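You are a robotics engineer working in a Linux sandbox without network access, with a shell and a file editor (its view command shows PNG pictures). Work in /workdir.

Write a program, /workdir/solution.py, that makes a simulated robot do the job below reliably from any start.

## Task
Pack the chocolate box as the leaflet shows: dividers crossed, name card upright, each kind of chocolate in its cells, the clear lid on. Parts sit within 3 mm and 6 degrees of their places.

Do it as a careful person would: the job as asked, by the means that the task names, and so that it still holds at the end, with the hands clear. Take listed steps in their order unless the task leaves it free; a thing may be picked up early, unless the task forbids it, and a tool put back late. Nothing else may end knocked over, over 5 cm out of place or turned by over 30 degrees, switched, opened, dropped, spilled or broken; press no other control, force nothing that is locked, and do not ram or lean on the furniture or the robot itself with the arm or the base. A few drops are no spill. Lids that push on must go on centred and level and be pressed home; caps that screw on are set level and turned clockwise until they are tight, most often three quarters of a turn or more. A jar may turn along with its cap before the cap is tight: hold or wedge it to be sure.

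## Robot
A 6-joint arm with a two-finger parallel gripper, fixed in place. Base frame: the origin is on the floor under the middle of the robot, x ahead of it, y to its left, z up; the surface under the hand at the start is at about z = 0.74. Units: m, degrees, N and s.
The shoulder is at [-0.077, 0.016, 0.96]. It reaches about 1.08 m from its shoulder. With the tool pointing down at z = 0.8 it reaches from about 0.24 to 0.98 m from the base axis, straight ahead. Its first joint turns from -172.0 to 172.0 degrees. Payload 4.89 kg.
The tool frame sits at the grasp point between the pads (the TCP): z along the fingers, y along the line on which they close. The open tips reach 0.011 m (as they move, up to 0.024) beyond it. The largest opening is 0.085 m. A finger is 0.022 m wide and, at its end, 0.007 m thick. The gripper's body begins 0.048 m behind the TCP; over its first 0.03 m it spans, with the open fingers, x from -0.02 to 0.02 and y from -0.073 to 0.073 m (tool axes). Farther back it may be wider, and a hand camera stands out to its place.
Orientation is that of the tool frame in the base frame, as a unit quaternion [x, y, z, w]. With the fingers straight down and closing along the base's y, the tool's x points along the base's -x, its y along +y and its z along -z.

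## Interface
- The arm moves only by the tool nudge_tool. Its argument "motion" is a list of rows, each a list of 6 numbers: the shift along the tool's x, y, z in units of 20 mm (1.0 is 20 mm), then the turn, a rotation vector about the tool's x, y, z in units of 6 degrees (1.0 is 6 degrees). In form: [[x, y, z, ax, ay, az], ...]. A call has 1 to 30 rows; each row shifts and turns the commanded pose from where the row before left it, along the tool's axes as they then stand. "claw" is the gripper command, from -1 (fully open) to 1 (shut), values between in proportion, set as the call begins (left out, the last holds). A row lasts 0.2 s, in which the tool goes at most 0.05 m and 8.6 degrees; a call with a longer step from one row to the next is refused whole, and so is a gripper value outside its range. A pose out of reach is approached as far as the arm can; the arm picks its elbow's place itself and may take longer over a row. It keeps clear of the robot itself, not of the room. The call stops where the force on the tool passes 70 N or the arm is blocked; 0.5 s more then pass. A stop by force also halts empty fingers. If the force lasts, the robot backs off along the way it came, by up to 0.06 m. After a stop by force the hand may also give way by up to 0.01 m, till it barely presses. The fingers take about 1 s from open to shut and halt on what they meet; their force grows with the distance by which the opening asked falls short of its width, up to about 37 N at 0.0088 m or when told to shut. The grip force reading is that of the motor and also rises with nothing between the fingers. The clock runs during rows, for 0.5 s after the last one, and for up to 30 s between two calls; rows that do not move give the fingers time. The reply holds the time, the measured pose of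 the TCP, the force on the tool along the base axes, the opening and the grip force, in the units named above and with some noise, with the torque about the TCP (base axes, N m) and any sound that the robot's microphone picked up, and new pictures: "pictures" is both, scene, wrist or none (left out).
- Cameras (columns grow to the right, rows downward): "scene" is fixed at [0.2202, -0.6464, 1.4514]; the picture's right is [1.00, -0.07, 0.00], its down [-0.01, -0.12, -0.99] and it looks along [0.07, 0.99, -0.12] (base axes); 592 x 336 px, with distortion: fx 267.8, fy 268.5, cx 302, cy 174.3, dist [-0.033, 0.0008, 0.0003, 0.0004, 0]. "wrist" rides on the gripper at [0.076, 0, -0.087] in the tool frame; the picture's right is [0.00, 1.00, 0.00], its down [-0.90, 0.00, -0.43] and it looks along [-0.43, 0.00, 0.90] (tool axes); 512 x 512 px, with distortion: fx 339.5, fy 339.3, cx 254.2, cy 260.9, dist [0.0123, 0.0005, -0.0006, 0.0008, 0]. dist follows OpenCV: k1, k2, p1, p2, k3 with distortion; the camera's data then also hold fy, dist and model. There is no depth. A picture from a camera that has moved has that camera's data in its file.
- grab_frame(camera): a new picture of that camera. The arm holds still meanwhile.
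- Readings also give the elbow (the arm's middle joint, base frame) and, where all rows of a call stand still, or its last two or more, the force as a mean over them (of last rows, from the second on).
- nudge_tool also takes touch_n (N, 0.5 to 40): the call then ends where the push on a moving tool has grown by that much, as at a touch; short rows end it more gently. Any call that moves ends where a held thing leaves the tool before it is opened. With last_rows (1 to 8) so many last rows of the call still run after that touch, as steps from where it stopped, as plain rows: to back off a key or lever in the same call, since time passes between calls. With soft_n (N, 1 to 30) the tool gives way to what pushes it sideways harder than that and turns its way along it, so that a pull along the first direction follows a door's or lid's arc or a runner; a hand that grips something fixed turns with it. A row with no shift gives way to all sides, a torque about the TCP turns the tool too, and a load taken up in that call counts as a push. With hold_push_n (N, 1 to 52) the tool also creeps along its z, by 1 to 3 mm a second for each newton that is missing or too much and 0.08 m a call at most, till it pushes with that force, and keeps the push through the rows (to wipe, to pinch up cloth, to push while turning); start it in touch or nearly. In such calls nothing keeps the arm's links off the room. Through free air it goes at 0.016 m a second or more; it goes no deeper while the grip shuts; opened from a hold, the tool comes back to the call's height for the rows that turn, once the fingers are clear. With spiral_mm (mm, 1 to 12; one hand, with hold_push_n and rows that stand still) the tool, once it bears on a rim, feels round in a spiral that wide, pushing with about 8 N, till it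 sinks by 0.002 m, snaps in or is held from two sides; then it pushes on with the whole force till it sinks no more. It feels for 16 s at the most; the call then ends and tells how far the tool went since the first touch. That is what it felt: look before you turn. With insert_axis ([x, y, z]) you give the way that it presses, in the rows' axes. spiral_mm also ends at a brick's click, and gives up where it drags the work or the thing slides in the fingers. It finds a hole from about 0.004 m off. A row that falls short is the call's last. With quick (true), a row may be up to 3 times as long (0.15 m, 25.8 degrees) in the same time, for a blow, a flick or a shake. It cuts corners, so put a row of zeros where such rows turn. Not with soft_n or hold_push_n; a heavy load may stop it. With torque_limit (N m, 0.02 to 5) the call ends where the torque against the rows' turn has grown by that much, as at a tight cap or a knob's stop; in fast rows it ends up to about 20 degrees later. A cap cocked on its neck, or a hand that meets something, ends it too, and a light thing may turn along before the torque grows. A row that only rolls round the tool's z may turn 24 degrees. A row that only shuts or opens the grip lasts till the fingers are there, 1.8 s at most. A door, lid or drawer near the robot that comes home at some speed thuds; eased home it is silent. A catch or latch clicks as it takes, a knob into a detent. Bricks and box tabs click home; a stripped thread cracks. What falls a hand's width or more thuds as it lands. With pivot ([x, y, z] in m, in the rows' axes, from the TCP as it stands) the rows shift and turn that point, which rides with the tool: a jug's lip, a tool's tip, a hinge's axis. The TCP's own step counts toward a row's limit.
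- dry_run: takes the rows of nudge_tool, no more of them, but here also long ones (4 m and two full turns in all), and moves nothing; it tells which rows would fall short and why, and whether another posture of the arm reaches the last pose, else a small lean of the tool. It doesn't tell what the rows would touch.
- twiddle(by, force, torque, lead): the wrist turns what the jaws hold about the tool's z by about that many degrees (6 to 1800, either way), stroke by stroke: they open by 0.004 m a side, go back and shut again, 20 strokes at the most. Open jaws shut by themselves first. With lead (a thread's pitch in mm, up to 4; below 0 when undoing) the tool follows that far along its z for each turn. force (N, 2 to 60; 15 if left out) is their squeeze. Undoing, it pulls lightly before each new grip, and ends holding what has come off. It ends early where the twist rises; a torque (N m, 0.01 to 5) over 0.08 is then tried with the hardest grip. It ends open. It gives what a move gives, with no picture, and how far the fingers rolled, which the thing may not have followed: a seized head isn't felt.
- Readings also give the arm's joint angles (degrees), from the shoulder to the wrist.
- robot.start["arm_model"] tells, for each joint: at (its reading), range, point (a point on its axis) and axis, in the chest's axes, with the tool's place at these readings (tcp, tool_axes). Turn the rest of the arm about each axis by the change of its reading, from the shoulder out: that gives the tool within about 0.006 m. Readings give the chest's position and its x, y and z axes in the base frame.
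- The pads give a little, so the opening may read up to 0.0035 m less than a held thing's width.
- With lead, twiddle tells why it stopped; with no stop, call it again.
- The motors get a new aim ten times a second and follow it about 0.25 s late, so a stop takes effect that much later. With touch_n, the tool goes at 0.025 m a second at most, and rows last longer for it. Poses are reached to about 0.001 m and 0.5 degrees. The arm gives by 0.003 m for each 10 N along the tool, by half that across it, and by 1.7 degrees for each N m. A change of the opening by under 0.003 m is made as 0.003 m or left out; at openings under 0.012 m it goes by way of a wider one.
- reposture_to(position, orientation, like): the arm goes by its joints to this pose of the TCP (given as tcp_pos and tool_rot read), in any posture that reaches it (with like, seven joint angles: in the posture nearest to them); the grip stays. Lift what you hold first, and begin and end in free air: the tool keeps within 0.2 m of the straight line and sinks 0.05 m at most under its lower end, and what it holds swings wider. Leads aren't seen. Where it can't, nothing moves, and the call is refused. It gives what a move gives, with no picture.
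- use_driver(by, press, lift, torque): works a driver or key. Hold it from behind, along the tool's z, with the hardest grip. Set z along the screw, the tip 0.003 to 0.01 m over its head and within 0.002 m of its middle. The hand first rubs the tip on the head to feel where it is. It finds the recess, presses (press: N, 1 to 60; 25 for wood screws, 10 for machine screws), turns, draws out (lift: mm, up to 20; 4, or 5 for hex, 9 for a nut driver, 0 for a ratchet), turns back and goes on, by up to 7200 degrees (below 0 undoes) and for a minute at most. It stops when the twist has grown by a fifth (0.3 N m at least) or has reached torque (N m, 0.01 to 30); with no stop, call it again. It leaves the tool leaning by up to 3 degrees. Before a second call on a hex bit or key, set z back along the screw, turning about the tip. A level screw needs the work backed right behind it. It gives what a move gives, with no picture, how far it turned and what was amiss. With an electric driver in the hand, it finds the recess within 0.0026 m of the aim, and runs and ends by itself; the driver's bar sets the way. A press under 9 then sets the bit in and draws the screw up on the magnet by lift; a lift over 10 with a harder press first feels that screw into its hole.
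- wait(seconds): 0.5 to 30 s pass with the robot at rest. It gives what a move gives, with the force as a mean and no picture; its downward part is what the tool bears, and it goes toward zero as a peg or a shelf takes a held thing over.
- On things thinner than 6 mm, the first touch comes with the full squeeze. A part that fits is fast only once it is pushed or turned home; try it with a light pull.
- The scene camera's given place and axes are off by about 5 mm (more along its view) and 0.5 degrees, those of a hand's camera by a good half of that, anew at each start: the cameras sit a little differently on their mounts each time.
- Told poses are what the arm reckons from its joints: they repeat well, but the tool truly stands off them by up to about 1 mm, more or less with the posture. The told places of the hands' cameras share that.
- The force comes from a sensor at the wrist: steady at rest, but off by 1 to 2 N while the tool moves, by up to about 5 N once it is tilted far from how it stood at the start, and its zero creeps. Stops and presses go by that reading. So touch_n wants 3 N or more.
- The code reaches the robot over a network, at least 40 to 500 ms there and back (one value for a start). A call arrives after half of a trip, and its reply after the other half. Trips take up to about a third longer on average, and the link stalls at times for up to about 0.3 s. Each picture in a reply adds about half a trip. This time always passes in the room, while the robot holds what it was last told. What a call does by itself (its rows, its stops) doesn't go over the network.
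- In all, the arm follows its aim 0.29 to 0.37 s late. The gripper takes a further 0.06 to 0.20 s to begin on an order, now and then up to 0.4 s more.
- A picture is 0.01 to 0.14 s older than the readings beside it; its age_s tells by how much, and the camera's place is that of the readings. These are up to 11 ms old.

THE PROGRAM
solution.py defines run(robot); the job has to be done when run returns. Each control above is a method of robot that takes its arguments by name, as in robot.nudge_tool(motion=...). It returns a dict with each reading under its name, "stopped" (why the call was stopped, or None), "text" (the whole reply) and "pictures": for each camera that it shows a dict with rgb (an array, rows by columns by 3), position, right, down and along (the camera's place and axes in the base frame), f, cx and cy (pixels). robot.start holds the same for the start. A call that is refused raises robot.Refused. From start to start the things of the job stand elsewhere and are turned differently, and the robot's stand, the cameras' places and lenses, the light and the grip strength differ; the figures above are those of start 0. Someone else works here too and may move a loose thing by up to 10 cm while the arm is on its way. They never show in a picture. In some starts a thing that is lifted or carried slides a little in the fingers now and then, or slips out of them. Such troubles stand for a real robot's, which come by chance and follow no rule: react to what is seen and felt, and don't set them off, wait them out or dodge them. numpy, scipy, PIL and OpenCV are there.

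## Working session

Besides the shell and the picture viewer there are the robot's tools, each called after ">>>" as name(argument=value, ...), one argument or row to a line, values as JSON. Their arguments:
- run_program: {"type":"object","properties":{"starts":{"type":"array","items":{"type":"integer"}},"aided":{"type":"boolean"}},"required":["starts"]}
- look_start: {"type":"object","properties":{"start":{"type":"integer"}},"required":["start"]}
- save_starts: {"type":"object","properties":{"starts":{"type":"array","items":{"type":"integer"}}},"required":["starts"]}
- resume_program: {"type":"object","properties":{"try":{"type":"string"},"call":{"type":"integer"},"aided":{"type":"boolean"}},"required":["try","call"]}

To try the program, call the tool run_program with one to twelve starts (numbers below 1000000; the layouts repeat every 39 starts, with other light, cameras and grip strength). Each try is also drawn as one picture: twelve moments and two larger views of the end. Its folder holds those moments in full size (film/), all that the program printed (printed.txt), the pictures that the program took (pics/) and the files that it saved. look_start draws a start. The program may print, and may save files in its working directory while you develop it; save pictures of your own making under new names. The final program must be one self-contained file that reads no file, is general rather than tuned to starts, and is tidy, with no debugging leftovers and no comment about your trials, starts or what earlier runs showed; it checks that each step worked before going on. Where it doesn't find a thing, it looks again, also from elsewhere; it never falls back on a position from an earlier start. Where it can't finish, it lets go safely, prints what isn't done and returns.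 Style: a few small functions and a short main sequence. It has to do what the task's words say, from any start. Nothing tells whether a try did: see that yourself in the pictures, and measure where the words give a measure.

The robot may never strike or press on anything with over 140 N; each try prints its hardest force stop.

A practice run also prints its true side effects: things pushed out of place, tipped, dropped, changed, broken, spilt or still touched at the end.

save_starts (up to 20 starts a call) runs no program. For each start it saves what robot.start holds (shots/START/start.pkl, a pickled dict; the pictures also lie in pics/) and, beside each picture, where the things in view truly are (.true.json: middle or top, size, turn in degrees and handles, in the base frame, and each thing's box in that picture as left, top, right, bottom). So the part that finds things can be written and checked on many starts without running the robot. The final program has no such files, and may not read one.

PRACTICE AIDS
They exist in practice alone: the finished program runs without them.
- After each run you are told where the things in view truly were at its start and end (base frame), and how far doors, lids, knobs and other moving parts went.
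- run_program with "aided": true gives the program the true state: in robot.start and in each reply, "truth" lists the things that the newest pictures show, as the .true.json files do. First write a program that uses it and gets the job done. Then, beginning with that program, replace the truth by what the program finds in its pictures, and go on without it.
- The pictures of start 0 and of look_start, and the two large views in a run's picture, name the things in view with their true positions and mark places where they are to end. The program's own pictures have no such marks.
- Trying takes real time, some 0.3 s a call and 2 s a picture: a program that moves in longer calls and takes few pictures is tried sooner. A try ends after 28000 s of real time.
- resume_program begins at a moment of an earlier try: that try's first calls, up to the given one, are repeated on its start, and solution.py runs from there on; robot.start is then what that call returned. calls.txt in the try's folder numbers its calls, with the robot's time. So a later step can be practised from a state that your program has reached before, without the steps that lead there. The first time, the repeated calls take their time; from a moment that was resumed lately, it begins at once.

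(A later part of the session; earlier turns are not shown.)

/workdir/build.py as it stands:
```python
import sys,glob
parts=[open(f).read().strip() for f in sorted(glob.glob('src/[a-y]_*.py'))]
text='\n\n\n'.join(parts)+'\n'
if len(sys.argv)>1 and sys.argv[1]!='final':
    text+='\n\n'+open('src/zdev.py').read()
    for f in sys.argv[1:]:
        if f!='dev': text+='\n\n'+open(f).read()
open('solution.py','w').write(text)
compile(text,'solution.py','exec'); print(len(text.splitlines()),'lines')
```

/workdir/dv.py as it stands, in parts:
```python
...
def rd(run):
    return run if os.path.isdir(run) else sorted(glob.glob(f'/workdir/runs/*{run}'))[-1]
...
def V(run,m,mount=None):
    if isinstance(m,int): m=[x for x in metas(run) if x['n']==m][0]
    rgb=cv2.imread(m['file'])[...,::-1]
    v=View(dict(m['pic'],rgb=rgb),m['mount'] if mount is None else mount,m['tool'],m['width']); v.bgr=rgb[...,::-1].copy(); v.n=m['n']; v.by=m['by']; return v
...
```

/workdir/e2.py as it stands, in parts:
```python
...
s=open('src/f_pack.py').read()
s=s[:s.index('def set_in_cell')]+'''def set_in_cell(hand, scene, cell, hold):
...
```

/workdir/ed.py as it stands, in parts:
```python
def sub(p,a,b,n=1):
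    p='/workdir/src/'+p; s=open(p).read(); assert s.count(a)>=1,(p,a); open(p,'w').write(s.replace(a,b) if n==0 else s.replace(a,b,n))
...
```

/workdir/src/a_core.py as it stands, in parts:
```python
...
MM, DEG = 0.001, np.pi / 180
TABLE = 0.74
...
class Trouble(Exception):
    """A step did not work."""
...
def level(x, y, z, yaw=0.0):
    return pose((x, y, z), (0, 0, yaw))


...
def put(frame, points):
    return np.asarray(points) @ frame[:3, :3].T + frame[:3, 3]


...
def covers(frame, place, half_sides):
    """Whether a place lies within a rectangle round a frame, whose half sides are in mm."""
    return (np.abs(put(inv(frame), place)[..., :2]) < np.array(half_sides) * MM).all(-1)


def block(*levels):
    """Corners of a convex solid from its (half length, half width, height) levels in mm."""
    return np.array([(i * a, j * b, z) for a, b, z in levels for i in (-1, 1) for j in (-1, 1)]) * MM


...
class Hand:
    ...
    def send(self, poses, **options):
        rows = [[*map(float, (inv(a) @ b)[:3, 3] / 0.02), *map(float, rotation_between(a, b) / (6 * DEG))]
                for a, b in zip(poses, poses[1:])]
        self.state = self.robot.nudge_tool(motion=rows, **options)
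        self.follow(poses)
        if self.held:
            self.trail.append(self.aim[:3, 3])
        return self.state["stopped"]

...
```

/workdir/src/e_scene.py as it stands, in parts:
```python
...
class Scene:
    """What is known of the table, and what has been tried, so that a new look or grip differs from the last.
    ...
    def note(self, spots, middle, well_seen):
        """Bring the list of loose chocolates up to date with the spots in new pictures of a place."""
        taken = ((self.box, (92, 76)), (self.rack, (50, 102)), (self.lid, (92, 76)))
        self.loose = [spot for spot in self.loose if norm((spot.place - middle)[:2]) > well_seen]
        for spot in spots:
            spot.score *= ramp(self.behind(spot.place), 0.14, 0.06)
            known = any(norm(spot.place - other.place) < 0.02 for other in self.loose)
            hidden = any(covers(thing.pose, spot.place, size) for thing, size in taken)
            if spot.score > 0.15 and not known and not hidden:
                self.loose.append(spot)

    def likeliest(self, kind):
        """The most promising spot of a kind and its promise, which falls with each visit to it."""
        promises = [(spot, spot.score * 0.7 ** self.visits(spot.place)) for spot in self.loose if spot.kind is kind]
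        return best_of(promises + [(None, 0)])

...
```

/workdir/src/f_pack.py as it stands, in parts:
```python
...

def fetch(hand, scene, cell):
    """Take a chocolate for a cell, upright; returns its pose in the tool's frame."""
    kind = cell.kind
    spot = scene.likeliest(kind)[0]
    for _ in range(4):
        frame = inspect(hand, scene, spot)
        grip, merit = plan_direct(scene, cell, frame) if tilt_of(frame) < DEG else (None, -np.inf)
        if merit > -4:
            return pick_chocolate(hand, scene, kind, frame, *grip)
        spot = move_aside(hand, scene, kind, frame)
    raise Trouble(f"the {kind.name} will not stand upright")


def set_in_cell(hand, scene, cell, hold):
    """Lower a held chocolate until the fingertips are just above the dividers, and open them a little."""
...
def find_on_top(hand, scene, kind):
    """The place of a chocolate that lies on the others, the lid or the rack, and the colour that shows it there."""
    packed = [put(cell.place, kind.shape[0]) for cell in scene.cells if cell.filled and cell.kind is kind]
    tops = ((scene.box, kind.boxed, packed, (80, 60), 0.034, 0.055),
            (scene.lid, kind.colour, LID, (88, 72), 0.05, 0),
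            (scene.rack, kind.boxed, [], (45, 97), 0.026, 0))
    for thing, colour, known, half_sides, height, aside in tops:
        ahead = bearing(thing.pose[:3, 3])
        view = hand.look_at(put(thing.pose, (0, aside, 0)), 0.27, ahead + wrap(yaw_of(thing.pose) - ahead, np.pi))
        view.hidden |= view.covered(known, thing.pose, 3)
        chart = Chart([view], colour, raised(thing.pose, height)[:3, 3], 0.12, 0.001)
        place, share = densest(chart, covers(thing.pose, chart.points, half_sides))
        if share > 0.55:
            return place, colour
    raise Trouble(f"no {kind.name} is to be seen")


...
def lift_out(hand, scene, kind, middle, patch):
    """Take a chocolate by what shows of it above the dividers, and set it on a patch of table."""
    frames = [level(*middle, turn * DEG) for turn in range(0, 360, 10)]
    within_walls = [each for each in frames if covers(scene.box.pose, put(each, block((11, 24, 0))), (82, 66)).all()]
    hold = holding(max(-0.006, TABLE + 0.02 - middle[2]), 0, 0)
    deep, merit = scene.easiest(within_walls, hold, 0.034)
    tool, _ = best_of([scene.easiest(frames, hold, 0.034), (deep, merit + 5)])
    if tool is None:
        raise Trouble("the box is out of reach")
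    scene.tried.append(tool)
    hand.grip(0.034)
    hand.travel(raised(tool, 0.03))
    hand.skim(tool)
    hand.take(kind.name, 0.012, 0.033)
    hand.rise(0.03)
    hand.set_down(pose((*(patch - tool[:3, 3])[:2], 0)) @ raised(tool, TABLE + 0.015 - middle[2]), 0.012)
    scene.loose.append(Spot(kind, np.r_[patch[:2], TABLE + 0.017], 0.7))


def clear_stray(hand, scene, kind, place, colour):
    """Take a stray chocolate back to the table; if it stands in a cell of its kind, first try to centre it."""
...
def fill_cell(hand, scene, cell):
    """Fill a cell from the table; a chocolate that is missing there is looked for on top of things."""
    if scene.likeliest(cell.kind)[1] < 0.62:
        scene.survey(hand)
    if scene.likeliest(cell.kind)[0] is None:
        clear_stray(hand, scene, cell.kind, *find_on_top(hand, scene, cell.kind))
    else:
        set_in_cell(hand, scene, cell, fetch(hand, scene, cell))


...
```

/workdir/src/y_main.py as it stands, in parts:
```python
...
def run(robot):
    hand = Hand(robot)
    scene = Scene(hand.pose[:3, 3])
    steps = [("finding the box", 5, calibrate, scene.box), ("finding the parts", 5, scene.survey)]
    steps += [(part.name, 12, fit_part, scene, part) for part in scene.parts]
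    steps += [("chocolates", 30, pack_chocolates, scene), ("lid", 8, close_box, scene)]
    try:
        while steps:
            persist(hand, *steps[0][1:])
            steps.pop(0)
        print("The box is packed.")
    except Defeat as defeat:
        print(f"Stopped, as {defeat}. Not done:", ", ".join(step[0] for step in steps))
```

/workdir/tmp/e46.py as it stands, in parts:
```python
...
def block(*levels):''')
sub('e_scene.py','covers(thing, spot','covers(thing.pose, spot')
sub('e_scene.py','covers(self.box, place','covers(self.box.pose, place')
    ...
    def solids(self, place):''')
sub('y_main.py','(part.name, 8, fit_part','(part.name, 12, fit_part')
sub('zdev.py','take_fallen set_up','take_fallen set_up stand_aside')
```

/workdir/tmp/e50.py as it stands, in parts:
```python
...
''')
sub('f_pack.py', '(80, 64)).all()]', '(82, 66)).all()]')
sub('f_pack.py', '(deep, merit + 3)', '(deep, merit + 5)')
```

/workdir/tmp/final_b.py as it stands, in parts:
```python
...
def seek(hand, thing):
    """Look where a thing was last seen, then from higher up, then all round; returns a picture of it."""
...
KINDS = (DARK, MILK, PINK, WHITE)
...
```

View /workdir/tmp/m.png

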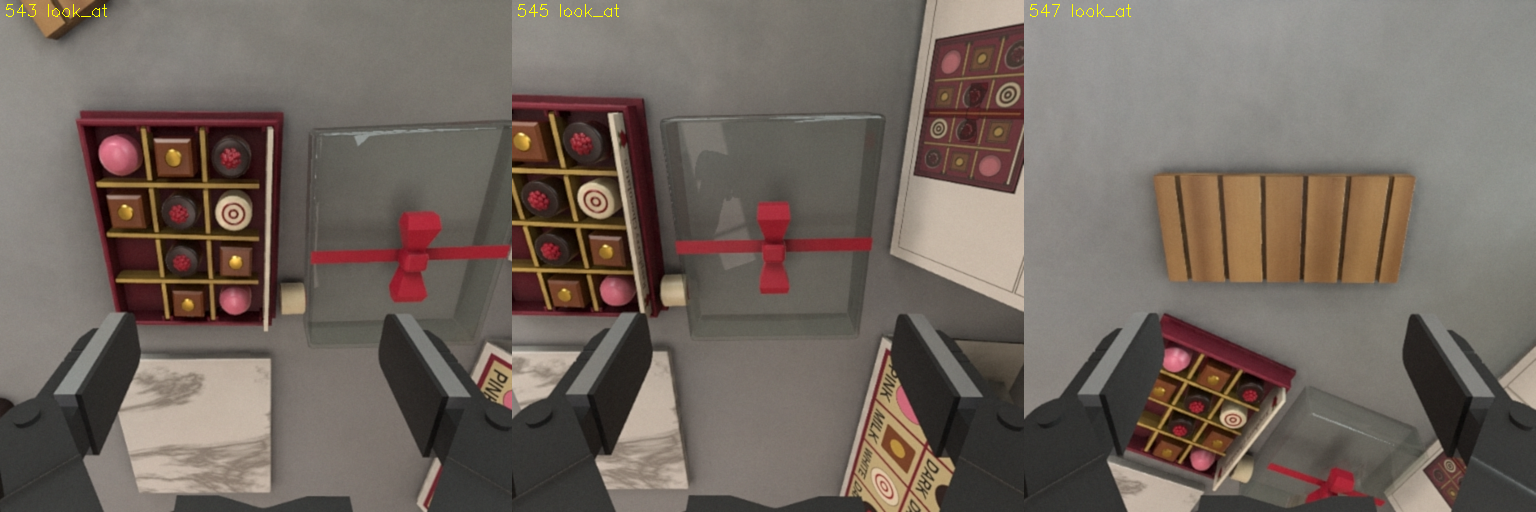

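```bash
cd /workdir && export PYTHONPATH=$PYTHONPATH:.:tmp; sed -n 984,1345p runs/045_start97/dev.txt | grep -v "^ fit(\|^ seek\|^ track" | awk '!/fit_upright/ || /dark/' | cut -c1-210 | sed 's/nudge_tool//' | head -190
```

```text
   #872  {'claw': -1.0} tcp [0.3705, 0.8302, 0.8388] F [0.4, -0.2, 0.4] w 0.0852 g 0.0 STOP None []
  look #875 by look_at t=1890.3
 fit_upright((.), dark chocolate, [311.7, 686.2, 745.0] yaw 5.36 tilt 0.0) -> ([0.0009, 0.0029], 1.0000) [0.0s]
 fit_upright((.), dark chocolate, [355.3, 650.1, 745.0] yaw 5.36 tilt 0.0) -> ([0.0001, 0.0001], 1.0000) [0.0s]
 fit_upright((.), dark chocolate, [395.1, 653.9, 745.0] yaw 5.36 tilt 0.0) -> ([-0.0001, -0.0001], 0.9000) [0.0s]
 fit_upright((.), dark chocolate, [438.6, 617.8, 745.0] yaw 5.36 tilt 0.0) -> ([0.0015, 0.0006], 0.9048) [0.0s]
  look #877 by look_at t=1894.2
 fit_upright((.), dark chocolate, [311.7, 686.2, 745.0] yaw 5.36 tilt 0.0) -> ([0.0012, 0.0031], 0.8846) [0.0s]
  look #879 by look_at t=1898.5
 fit_upright((.), dark chocolate, [311.7, 686.2, 745.0] yaw 5.36 tilt 0.0) -> ([0.0011, 0.0026], 0.9615) [0.0s]
 review(., .) -> . [0.7s]
 find_stray(., .) -> (dark chocolate, [0.3118, 0.689, 0.764], .) [0.2s]
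 in_place(., name card, box [374.8, 656.0, 740.0] yaw 5.36 tilt 0.0) -> True [0.0s]
  look #881 by look_at t=1904.3
  look #883 by look_at t=1909.9
  look #885 by look_at t=1915.0
  look #887 by look_at t=1920.2
 middle_of((., ., .), ., [0.3118, 0.689, 0.764]) -> [0.3118, 0.689, 0.766] [0.3s]
 fit_upright((., ., .), dark chocolate, [311.8, 689.0, 745.0] yaw 0.00 tilt 0.0) -> ([0.0009, 0.0003], 0.7160) [0.1s]
   #888  {'claw': 0.181} tcp [0.2985, 0.6935, 0.8464] F [-0.2, -0.1, 1.6] w 0.0351 g 0.1 STOP None []
   #891  {'touch_n': 4} tcp [0.312, 0.6871, 0.7942] F [-0.1, -0.1, 1.9] w 0.0351 g 0.5 STOP stopped in row 12: the force on the tool changed by as much as was asked; the commanded pose now lies on the
 lower(., [311.7, 686.2, 781.9] yaw -174.64 tilt 180.0) -> 0.0123 [0.0s]
   #893  {'claw': 0.346} tcp [0.3119, 0.687, 0.7945] F [-1.0, -0.1, 2.1] w 0.0279 g 0.2 STOP None []
   #895  {'claw': 0.226} tcp [0.3119, 0.687, 0.7944] F [-0.6, 0.5, 1.0] w 0.0333 g 0.0 STOP None []
   #898  {'claw': 0.181} tcp [0.3121, 0.6867, 0.8293] F [-0.3, 0.1, 0.7] w 0.0333 g 0.0 STOP None []
   #901  {'touch_n': 4} tcp [0.3122, 0.6866, 0.7859] F [-0.4, -0.4, 1.5] w 0.036 g 0.0 STOP stopped in row 15: the force on the tool changed by as much as was asked; the commanded pose now lies on the
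 lower(., [311.7, 686.2, 781.9] yaw -84.64 tilt 180.0) -> 0.0040 [0.0s]
   #903  {'claw': 0.346} tcp [0.3123, 0.6866, 0.786] F [-0.2, -0.5, 1.2] w 0.0279 g 0.0 STOP None []
   #905  {'claw': 0.226} tcp [0.3122, 0.6866, 0.7868] F [-0.1, -0.2, 1.3] w 0.0333 g 0.0 STOP None []
 centre_in_cell(., box [374.8, 656.0, 740.0] yaw 5.36 tilt 0.0, .) -> None [0.1s]
 clear_stray(., ., dark chocolate, [0.3118, 0.689, 0.764], .) -> None [1.2s]
   #908  {'claw': -1.0} tcp [0.3122, 0.6865, 0.8216] F [0.0, 0.1, 0.4] w 0.0852 g 0.0 STOP None []
  look #911 by look_at t=1968.2
 fit_upright((.), dark chocolate, [310.8, 686.0, 745.0] yaw 5.67 tilt 0.0) -> ([0.0013, 0.0026], 0.9000) [0.0s]
 fit_upright((.), dark chocolate, [354.5, 650.2, 745.0] yaw 5.67 tilt 0.0) -> ([-0.0, 0.0], 0.8095) [0.0s]
 fit_upright((.), dark chocolate, [394.3, 654.1, 745.0] yaw 5.67 tilt 0.0) -> ([-0.0002, -0.0002], 0.8000) [0.0s]
 fit_upright((.), dark chocolate, [438.1, 618.3, 745.0] yaw 5.67 tilt 0.0) -> ([0.0012, 0.0004], 1.0000) [0.0s]
  look #913 by look_at t=1972.0
 fit_upright((.), dark chocolate, [310.8, 686.0, 745.0] yaw 5.67 tilt 0.0) -> ([0.0014, 0.003], 0.9615) [0.0s]
  look #915 by look_at t=1976.3
 fit_upright((.), dark chocolate, [310.8, 686.0, 745.0] yaw 5.67 tilt 0.0) -> ([0.0012, 0.0028], 1.0000) [0.0s]
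 review(., .) -> . [0.6s]
 find_stray(., .) -> (dark chocolate, [0.31, 0.6881, 0.764], .) [0.2s]
 in_place(., name card, box [374.0, 656.1, 740.0] yaw 5.67 tilt 0.0) -> True [0.0s]
  look #917 by look_at t=1982.2
  look #919 by look_at t=1987.8
  look #921 by look_at t=1992.9
  look #923 by look_at t=1998.1
 middle_of((., ., .), ., [0.31, 0.6881, 0.764]) -> [0.3115, 0.6896, 0.764] [0.3s]
 fit_upright((., ., .), dark chocolate, [311.5, 689.6, 745.0] yaw 0.00 tilt 0.0) -> ([0.0003, -0.0006], 0.7901) [0.1s]
   #924  {'claw': 0.2} tcp [0.2975, 0.6928, 0.8471] F [-0.4, 0.2, 0.8] w 0.0345 g 0.0 STOP None []
   #927  {'touch_n': 4} tcp [0.3124, 0.6893, 0.7999] F [0.5, -0.7, 2.2] w 0.0345 g 0.3 STOP stopped in row 10: the force on the tool changed by as much as was asked; the commanded pose now lies on the
 lower(., [311.8, 689.0, 784.4] yaw -170.00 tilt 180.0) -> 0.0155 [0.0s]
   #929  {'claw': 1.0} tcp [0.3124, 0.6883, 0.7998] F [-0.5, -0.1, 0.6] w 0.0 g 27.3 STOP None []
   #931  {'claw': 0.812} tcp [0.3124, 0.6883, 0.7998] F [0.1, -0.4, 0.6] w 0.0081 g 0.0 STOP None []
 lift_out TROUBLE the dark chocolate is not between the fingers
 clear_stray TROUBLE the dark chocolate is not between the fingers
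 close_box TROUBLE the dark chocolate is not between the fingers
 free_hand(.) -> None [0.0s]
   #934  {'claw': -1.0} tcp [0.3125, 0.6885, 0.8543] F [0.0, 0.4, 0.4] w 0.0852 g 0.1 STOP None []
  look #937 by look_at t=2027.8
 fit_upright((.), dark chocolate, [354.3, 650.2, 745.0] yaw 5.67 tilt 0.0) -> ([-0.0001, 0.0001], 0.9524) [0.0s]
 fit_upright((.), dark chocolate, [394.1, 654.2, 745.0] yaw 5.67 tilt 0.0) -> ([-0.0004, -0.0004], 0.8500) [0.0s]
 fit_upright((.), dark chocolate, [437.9, 618.3, 745.0] yaw 5.67 tilt 0.0) -> ([0.0012, 0.0005], 0.9524) [0.0s]
 review(., .) -> . [0.4s]
 find_stray(., .) -> (dark chocolate, [0.3108, 0.6882, 0.764], .) [0.2s]
 in_place(., name card, box [373.8, 656.2, 740.0] yaw 5.67 tilt 0.0) -> True [0.0s]
  look #939 by look_at t=2032.9
  look #941 by look_at t=2038.5
  look #943 by look_at t=2043.7
  look #945 by look_at t=2048.8
 middle_of((., ., .), ., [0.3108, 0.6882, 0.764]) -> [0.3108, 0.6897, 0.766] [0.3s]
 fit_upright((., ., .), dark chocolate, [310.8, 689.7, 745.0] yaw 0.00 tilt 0.0) -> ([0.0012, -0.0006], 0.7160) [0.1s]
   #946  {'claw': 0.181} tcp [0.2982, 0.6932, 0.847] F [0.0, -0.3, 0.6] w 0.0348 g 0.1 STOP None []
   #949  {'touch_n': 4} tcp [0.311, 0.6864, 0.7943] F [0.0, 0.1, 1.8] w 0.0348 g 0.2 STOP stopped in row 12: the force on the tool changed by as much as was asked; the commanded pose now lies on the r
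 lower(., [310.6, 686.1, 781.9] yaw -174.33 tilt 180.0) -> 0.0124 [0.0s]
   #951  {'claw': 0.346} tcp [0.3109, 0.6864, 0.7947] F [-0.5, 0.2, 1.5] w 0.0276 g 0.3 STOP None []
   #953  {'claw': 0.233} tcp [0.3109, 0.6864, 0.7946] F [-0.1, -0.2, 0.8] w 0.0327 g 0.0 STOP None []
   #956  {'claw': 0.181} tcp [0.3105, 0.686, 0.8288] F [-0.3, -0.4, 0.2] w 0.0357 g 0.0 STOP None []
   #959  {'touch_n': 4} tcp [0.3106, 0.686, 0.7856] F [-0.6, 0.5, 1.8] w 0.0357 g 0.2 STOP stopped in row 15: the force on the tool changed by as much as was asked; the commanded pose now lies on the 
 lower(., [310.6, 686.1, 781.9] yaw -84.33 tilt 180.0) -> 0.0037 [0.0s]
   #961  {'claw': 0.346} tcp [0.3105, 0.686, 0.7866] F [-0.2, -0.1, 0.9] w 0.0279 g 0.0 STOP None []
   #963  {'claw': 0.226} tcp [0.3105, 0.686, 0.7866] F [-0.4, -0.1, 0.4] w 0.0327 g 0.0 STOP None []
 centre_in_cell(., box [373.8, 656.2, 740.0] yaw 5.67 tilt 0.0, .) -> None [0.1s]
 clear_stray(., ., dark chocolate, [0.3108, 0.6882, 0.764], .) -> None [1.2s]
   #966  {'claw': -1.0} tcp [0.3107, 0.6859, 0.821] F [-0.6, -0.5, 0.4] w 0.0852 g 0.0 STOP None []
  look #969 by look_at t=2096.7
 fit_upright((.), dark chocolate, [310.7, 686.3, 745.0] yaw 5.64 tilt 0.0) -> ([0.0003, 0.0029], 0.8500) [0.0s]
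 fit_upright((.), dark chocolate, [354.4, 650.5, 745.0] yaw 5.64 tilt 0.0) -> ([-0.0, 0.0002], 0.9524) [0.0s]
 fit_upright((.), dark chocolate, [394.3, 654.4, 745.0] yaw 5.64 tilt 0.0) -> ([-0.0002, 0.0001], 0.9500) [0.0s]
 fit_upright((.), dark chocolate, [438.0, 618.5, 745.0] yaw 5.64 tilt 0.0) -> ([0.0015, 0.0006], 0.9524) [0.0s]
  look #971 by look_at t=2100.6
 fit_upright((.), dark chocolate, [310.7, 686.3, 745.0] yaw 5.64 tilt 0.0) -> ([0.0001, 0.0029], 0.9231) [0.0s]
  look #973 by look_at t=2105.0
 fit_upright((.), dark chocolate, [310.7, 686.3, 745.0] yaw 5.64 tilt 0.0) -> ([-0.0001, 0.0024], 1.0000) [0.0s]
 review(., .) -> . [0.7s]
 find_stray(., .) -> None [0.2s]
 in_place(., name card, box [374.0, 656.4, 740.0] yaw 5.64 tilt 0.0) -> True [0.0s]
  look #975 by look_at t=2109.6
 plan_lid(., [374.0, 656.4, 745.0] yaw 5.64 tilt 0.0) -> ([0.0, 0.0, 63.5] yaw 180.00 tilt 180.0, 0.0160) [0.0s]
   #976  {'claw': 0.341} tcp [0.3643, 0.8149, 0.9029] F [-0.8, -0.2, 0.4] w 0.0288 g 0.0 STOP None []
  look #979 by take_lid t=2118.1
  look #981 by take_lid t=2120.7
   #982  {'touch_n': 5} tcp [0.3708, 0.8301, 0.8033] F [-0.5, -0.1, 0.6] w 0.0288 g 0.1 STOP None []
 lower(., [370.3, 830.6, 803.5] yaw -179.78 tilt 180.0, 5) -> -0.0002 [0.0s]
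   #983  {'claw': 1.0} tcp [0.3708, 0.8301, 0.8035] F [-0.5, 0.0, 1.1] w 0.0159 g 36.6 STOP None []
  look #986 by take_lid t=2130.0
 take_lid(., ., [374.0, 656.4, 745.0] yaw 5.64 tilt 0.0) -> [0.8, 0.7, 63.5] yaw 179.82 tilt 179.6 [0.4s]
   #987  {} tcp [0.375, 0.6557, 0.8546] F [-0.9, -0.3, 1.2] w 0.0 g 29.5 STOP stopped in row 7: the held thing left the tool; the commanded pose is now the measured one []
 put_lid_on TROUBLE it slipped out of the fingers
 close_box TROUBLE it slipped out of the fingers
 free_hand(.) -> None [0.0s]
   #989  {'claw': -1.0} tcp [0.375, 0.6557, 0.8546] F [-0.5, -0.2, 1.5] w 0.0852 g 0.1 STOP None []
  look #992 by look_at t=2142.2
  look #994 by look_at t=2145.6
  look #996 by look_at t=2149.0
  look #998 by look_at t=2155.7
  look #1000 by look_at t=2160.2
  look #1002 by look_at t=2163.8
  look #1004 by look_at t=2168.3
 find_fallen(., ., lid [370.3, 830.6, 740.0] yaw 0.22 tilt 0.0, (., ., ((#, #, #, #)), 0.0500), ([0.0, 0.0, 0.0] yaw 0.00 tilt 0.0, [0.0, 0.0, 0.0] yaw 0.00 tilt 12.0, [0.0, 0.0, 0.0] yaw 0.00 tilt 12.0, [0.0, 
 plan_lid(., [369.9, 829.6, 740.0] yaw 0.01 tilt 0.0) -> ([0.0, 0.0, 63.5] yaw 180.00 tilt 180.0, 0.0160) [0.0s]
   #1005  {'claw': 0.341} tcp [0.4085, 0.7071, 0.913] F [-0.9, 0.0, 0.7] w 0.0276 g 0.0 STOP None []
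  look #1008 by take_lid t=2181.2
  look #1010 by take_lid t=2184.0
   #1011  {'touch_n': 5} tcp [0.3732, 0.7425, 0.8193] F [-0.4, -0.2, 1.0] w 0.0276 g 0.0 STOP None []
 lower(., [373.7, 742.6, 820.0] yaw -177.45 tilt 169.0, 5) -> -0.0007 [0.0s]
   #1012  {'claw': 1.0} tcp [0.3734, 0.7428, 0.8198] F [-0.2, 0.0, 1.7] w 0.0159 g 36.6 STOP None []
  look #1015 by take_lid t=2193.8
 take_lid(., ., [369.9, 829.6, 740.0] yaw 0.01 tilt 0.0) -> [-0.5, 0.5, 63.4] yaw -179.76 tilt 179.9 [0.5s]
   #1017  {'touch_n': 4} tcp [0.3687, 0.8294, 0.8036] F [0.1, -0.7, 1.1] w 0.0159 g 36.9 STOP stopped in row 15: the force on the tool changed by as much as was asked; the commanded pose now lies on t
 lower(., [369.5, 829.2, 795.4] yaw -179.75 tilt 179.9) -> 0.0082 [0.0s]
   #1018  {'claw': 0.414} tcp [0.3687, 0.8294, 0.8037] F [-0.3, -0.3, 1.2] w 0.0252 g 0.1 STOP None []
 recover_lid(., .) -> None [4.4s]
   #1021  {'claw': -1.0} tcp [0.3684, 0.8294, 0.8382] F [0.0, -0.6, 0.3] w 0.0852 g 0.1 STOP None []
  look #1024 by look_at t=2212.9
 fit_upright((.), dark chocolate, [310.7, 686.0, 745.0] yaw 5.64 tilt 0.0) -> ([0.0002, 0.0028], 0.9500) [0.0s]
 fit_upright((.), dark chocolate, [354.4, 650.1, 745.0] yaw 5.64 tilt 0.0) -> ([0.0001, -0.0046], 0.9048) [0.0s]
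 fit_upright((.), dark chocolate, [394.2, 654.0, 745.0] yaw 5.64 tilt 0.0) -> ([-0.0003, -0.0043], 0.9000) [0.0s]
 fit_upright((.), dark chocolate, [438.0, 618.1, 745.0] yaw 5.64 tilt 0.0) -> ([0.0011, 0.0004], 1.0000) [0.0s]
  look #1026 by look_at t=2216.7
 fit_upright((.), dark chocolate, [310.7, 686.0, 745.0] yaw 5.64 tilt 0.0) -> ([0.0004, 0.0028], 0.8846) [0.0s]
  look #1028 by look_at t=2221.1
 fit_upright((.), dark chocolate, [310.7, 686.0, 745.0] yaw 5.64 tilt 0.0) -> ([0.0001, 0.0029], 0.9615) [0.0s]
  look #1030 by look_at t=2225.7
 fit_upright((.), dark chocolate, [354.4, 650.1, 745.0] yaw 5.64 tilt 0.0) -> ([0.0002, -0.0046], 0.8889) [0.0s]
  look #1032 by look_at t=2230.0
 fit_upright((.), dark chocolate, [354.4, 650.1, 745.0] yaw 5.64 tilt 0.0) -> ([-0.0, -0.0051], 0.9630) [0.0s]
  look #1034 by look_at t=2234.4
 fit_upright((.), dark chocolate, [394.2, 654.0, 745.0] yaw 5.64 tilt 0.0) -> ([-0.0004, -0.0039], 0.9231) [0.0s]
  look #1036 by look_at t=2238.8
 fit_upright((.), dark chocolate, [394.2, 654.0, 745.0] yaw 5.64 tilt 0.0) -> ([-0.0004, -0.0045], 0.9630) [0.0s]
 review(., .) -> . [1.1s]
 find_stray(., .) -> (dark chocolate, [0.3099, 0.688, 0.764], .) [0.2s]
 in_place(., name card, box [373.9, 656.0, 740.0] yaw 5.64 tilt 0.0) -> True [0.0s]
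  look #1038 by look_at t=2244.2
  look #1040 by look_at t=2249.8
  look #1042 by look_at t=2255.0
  look #1044 by look_at t=2260.2
 middle_of((., ., .), ., [0.3099, 0.688, 0.764]) -> [0.3099, 0.6895, 0.766] [0.3s]
 fit_upright((., ., .), dark chocolate, [309.9, 689.5, 745.0] yaw 0.00 tilt 0.0) -> ([0.0011, -0.0005], 0.8148) [0.1s]
   #1045  {'claw': 0.2} tcp [0.2968, 0.6924, 0.8469] F [-0.1, -0.6, 1.2] w 0.0339 g 0.0 STOP None []
   #1048  {'touch_n': 4} tcp [0.3108, 0.6891, 0.7859] F [-0.1, -0.9, 4.5] w 0.0339 g 0.5 STOP None []
 lower(., [311.0, 689.0, 784.4] yaw -90.00 tilt 180.0) -> 0.0015 [0.0s]
   #1050  {'claw': 1.0} tcp [0.3107, 0.6893, 0.7864] F [-0.4, -0.1, 3.3] w 0.0255 g 36.8 STOP None []
   #1054  {'touch_n': 4} tcp [0.38, 0.4662, 0.7816] F [0.2, -1.0, 1.1] w 0.0255 g 37.0 STOP stopped in row 15: the force on the tool changed by as much as was asked; the commanded pose now lies on the
 lower(., [379.8, 465.9, 767.4] yaw -90.00 tilt 180.0) -> 0.0142 [0.0s]
   #1055  {'claw': 0.188} tcp [0.38, 0.4662, 0.7816] F [0.0, -0.8, 0.7] w 0.0345 g 0.2 STOP None []
 lift_out(., ., dark chocolate, [0.311, 0.689, 0.76], [0.3798, 0.4659, 0.74]) -> None [0.1s]
 clear_stray(., ., dark chocolate, [0.3099, 0.688, 0.764], .) -> None [1.1s]
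   #1058  {'claw': -1.0} tcp [0.3798, 0.4659, 0.816] F [-0.1, 0.0, 0.7] w 0.0852 g 0.0 STOP None []
  look #1061 by look_at t=2297.0
 fit_upright((.), dark chocolate, [438.3, 618.4, 745.0] yaw 5.65 tilt 0.0) -> ([0.0013, 0.0006], 0.9524) [0.0s]
 review(., .) -> . [0.3s]
 find_stray(., .) -> (dark chocolate, [0.3543, 0.6452, 0.764], .) [0.1s]
 in_place(., name card, box [374.3, 656.2, 740.0] yaw 5.65 tilt 0.0) -> True [0.0s]
  look #1063 by look_at t=2302.1
  look #1065 by look_at t=2307.5
  look #1067 by look_at t=2312.6
  look #1069 by look_at t=2317.8
 middle_of((., ., .), ., [0.3543, 0.6452, 0.764]) -> [0.3543, 0.6452, 0.764] [0.3s]
 fit_upright((., ., .), dark chocolate, [354.3, 645.2, 745.0] yaw 0.00 tilt 0.0) -> ([0.0012, 0.0003], 0.7654) [0.1s]
   #1070  {'claw': 0.2} tcp [0.3415, 0.6509, 0.8475] F [0.2, -0.6, 0.7] w 0.0336 g 0.0 STOP None []
   #1073  {'touch_n': 4} tcp [0.3557, 0.6454, 0.7843] F [-0.3, -1.4, 0.3] w 0.0336 g 0.2 STOP None []
 lower(., [355.4, 645.5, 784.4] yaw -90.00 tilt 180.0) -> -0.0001 [0.0s]
   #1074  {'claw': 1.0} tcp [0.3554, 0.6453, 0.7849] F [-0.2, -0.7, 2.3] w 0.0255 g 37.0 STOP None []
   #1078  {'touch_n': 4} tcp [0.4904, 0.4611, 0.78] F [-0.1, -1.2, 0.8] w 0.0255 g 36.5 STOP stopped in row 16: the force on the tool changed by as much as was asked; the commanded pose now lies on th
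 lower(., [489.8, 460.9, 767.4] yaw -90.00 tilt 180.0) -> 0.0126 [0.0s]
   #1079  {'claw': 0.188} tcp [0.4904, 0.4612, 0.78] F [-0.2, -1.4, 0.5] w 0.0345 g 0.0 STOP None []
 lift_out(., ., dark chocolate, [0.3554, 0.6455, 0.76], [0.4898, 0.4609, 0.74]) -> None [0.1s]
```

```bash
cd /workdir && export PYTHONPATH=$PYTHONPATH:.:tmp; cat > tmp/e51.py <<'EOF'
from ed import *
sub('f_pack.py', '''    within_walls = [each for each in frames if covers(scene.box.pose, put(each, block((11, 24, 0))), (82, 66)).all()]
''', '''    inside = scene.box.pose @ level(0, -0.0035, 0)
    within_walls = [each for each in frames if covers(inside, put(each, block((11, 24, 0))), (82, 62.5)).all()]
''')
sub('f_pack.py', '''            return place, colour
    raise Trouble(f"no {kind.name} is to be seen")
''', '''            return place, colour
    return None
''')
sub('f_pack.py', '''"""The place of a chocolate that lies on the others, the lid or the rack, and the colour that shows it there."""''',
 '''"""The place of a chocolate on the others, the lid or the rack and the colour that shows it there, or None."""''')
sub('f_pack.py', '''    if scene.likeliest(cell.kind)[0] is None:
        clear_stray(hand, scene, cell.kind, *find_on_top(hand, scene, cell.kind))
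    else:
        set_in_cell(hand, scene, cell, fetch(hand, scene, cell))
''', '''    spot, promise = scene.likeliest(cell.kind)
    on_top = find_on_top(hand, scene, cell.kind) if promise < 0.2 else None
    if on_top:
        clear_stray(hand, scene, cell.kind, *on_top)
    elif spot:
        set_in_cell(hand, scene, cell, fetch(hand, scene, cell, spot))
    else:
        raise Trouble(f"no {cell.kind.name} is to be seen")
''')
sub('f_pack.py', '''def fetch(hand, scene, cell):''', '''def fetch(hand, scene, cell, spot):''')
sub('f_pack.py', '''    kind = cell.kind
    spot = scene.likeliest(kind)[0]
''', '''    kind = cell.kind
''')
sub('e_scene.py', '(self.lid, (92, 76)))', '(self.lid, (85, 68)))')
sub('y_main.py', '("lid", 8, close_box, scene)', '("lid", 20, close_box, scene)')
EOF
python tmp/e51.py; cat tmp/r212.py; cat > tmp/q2.py <<'EOF'
from dv import *
run='045_start62'
sc=Scene(np.zeros(3)); sc.box.pose=level(.3091,.6657,TABLE,-1.23*DEG); sc.lid.pose=level(.3202,.8293,TABLE,0)
import re
l=[x for x in open(rd(run)+'/dev.txt') if x.startswith(' seek(., rack')][-1]; print(l[:100])
x,y,z,yaw=map(float,re.match(r'.*?\[([-\d.]+), ([-\d.]+), ([-\d.]+)\] yaw ([-\d.]+)',l).groups()); sc.rack.pose=level(x*MM,y*MM,TABLE,yaw*DEG)
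for c in sc.cells[:10]: c.filled=True
_d=densest
def densest(c,w):
    o=_d(c,w); print(round(o[1],2),end=' '); return o
for kind in KINDS:
    class H:
        it=iter((543,545,547))
        def look_at(s,*a): return V(run,next(s.it))
    print(kind.name, find_on_top(H(),sc,kind))
EOF
python tmp/q2.py
```

```text
def TEST(robot):
    hand = Hand(robot); scene = Scene(hand.pose[:3, 3])
    for p in scene.parts: p.trail, p.fitted, p.rest = [np.zeros(3)], True, level(.443, .431, TABLE, -154 * DEG) @ p.place
    scene.note_taken()
    for c in scene.cells[:11]: c.filled = True
    free_hand(hand); hand.grip(.085)
    scene.box.pose = level(.443, .431, TABLE, -154 * DEG)
    persist(hand, 5, calibrate, scene.box); persist(hand, 5, scene.survey)
    try: persist(hand, 4, pack_chocolates, scene); print('ok')
    except Defeat: print('defeat')
 seek(., rack [91.7, 653.7, 740.0] yaw 27.78 tilt 0.0) -> . [0.1s]

dark chocolate None
milk chocolate None
pink chocolate None
white chocolate None
```

```bash
cd /workdir && export PYTHONPATH=$PYTHONPATH:.:tmp; sed -i 's/^for kind in KINDS:/import dv; dv.densest=densest\nfor kind in KINDS:/' tmp/q2.py; python tmp/q2.py; sed -e 's/level(.443, .431, TABLE, -154 \* DEG)/level(.3091, .6657, TABLE, -1.2 * DEG)/g' -e 's/cells\[:11\]/cells[:10]/' -e 's/persist(hand, 4, pack_chocolates, scene)/persist(hand, 6, pack_chocolates, scene)/' tmp/r212.py > tmp/r62.py; python build.py tmp/r62.py; sed -n 525,531p runs/045_start62/calls.txt | cut -c1-150
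```

```text
 seek(., rack [91.7, 653.7, 740.0] yaw 27.78 tilt 0.0) -> . [0.1s]

0.3 0.41 0.14 dark chocolate None
0.3 0.3 0.24 milk chocolate None
0.3 0.31 0.0 pink chocolate None
0.3 0.49 0.27 white chocolate None
1839 lines
525 1024.7 s nudge_tool
526 1026.8 s nudge_tool
527 1027.9 s nudge_tool
528 1030.1 s nudge_tool
529 1031.2 s nudge_tool
530 1035.7 s nudge_tool
531 1036.9 s nudge_tool
```

>>> resume_program(
  try="045_start62",
  call=529,
)

```text
start 62: the program ran to its end; ended at 1294 s after 123 calls; force stops 0; side effects: none; picture: runs/046_start62/film.png
truly, at the start (base frame, m): chocolate box middle [0.309, 0.666, 0.751], turned -2.0 degrees; long divider middle [0.128, 0.585, 0.756], turned 28.0 degrees; long divider middle [0.113, 0.613, 0.756], turned 28.0 degrees; short divider middle [0.098, 0.642, 0.756], turned 28.0 degrees; short divider middle [0.084, 0.67, 0.756], turned 28.0 degrees; short divider middle [0.069, 0.698, 0.756], turned 28.0 degrees; name card middle [0.054, 0.727, 0.764], turned 28.0 degrees; dark chocolate middle [0.69, 0.762, 0.754], turned -144.0 degrees; dark chocolate middle [0.408, 0.538, 0.754], turned -47.0 degrees; dark chocolate middle [0.627, 0.831, 0.754], turned 69.0 degrees; dark chocolate middle [0.514, 0.439, 0.754], turned 166.0 degrees; milk chocolate middle [0.319, 0.508, 0.751], turned 113.0 degrees; milk chocolate middle [0.47, 0.854, 0.751], turned 174.0 degrees; milk chocolate middle [0.621, 0.5, 0.751], turned -133.0 degrees; milk chocolate middle [0.458, 0.469, 0.751], turned -48.0 degrees; pink chocolate middle [0.743, 0.676, 0.752], turned -53.0 degrees
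truly, at the end (base frame, m): chocolate box middle [0.309, 0.666, 0.751], turned -1.0 degrees; long divider middle [0.31, 0.683, 0.753], turned -1.0 degrees; long divider middle [0.308, 0.643, 0.753], turned -1.0 degrees; short divider middle [0.309, 0.663, 0.753], turned 87.0 degrees; short divider middle [0.269, 0.664, 0.753], turned 89.0 degrees; short divider middle [0.349, 0.662, 0.753], turned 88.0 degrees; name card middle [0.31, 0.729, 0.761], turned -1.0 degrees; dark chocolate middle [0.289, 0.663, 0.759], turned -100.0 degrees; dark chocolate middle [0.25, 0.703, 0.759], turned -19.0 degrees; dark chocolate middle [0.329, 0.661, 0.759], turned 25.0 degrees; dark chocolate middle [0.369, 0.621, 0.759], turned 134.0 degrees; milk chocolate middle [0.288, 0.624, 0.756], turned 179.0 degrees; milk chocolate middle [0.369, 0.662, 0.756], turned 177.0 degrees; milk chocolate middle [0.33, 0.704, 0.756], turned -93.0 degrees; milk chocolate middle [0.249, 0.664, 0.756], turned -1.0 degrees; pink chocolate middle [0.248, 0.624, 0.757], turned -22.0 degrees
ok
```

```bash
cd /workdir && python build.py final && python tmp/lint.py; awk 'length>120' solution.py; grep -n "dbg\|open(\|start [0-9]" solution.py; cp solution.py tmp/final_c.py
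```

```text
1779 lines
unused top ['run']
Trouble unused [] set()
Slip unused [] set()
Defeat unused [] set()
Hand unused [] set()
View unused [] set()
Chart unused [] set()
Thing unused [] set()
Part unused [] set()
Kind unused [] set()
Cell unused [] set()
Spot unused [] set()
Scene unused [] set()
long fit 30
long calibrate 24
189 functions
```

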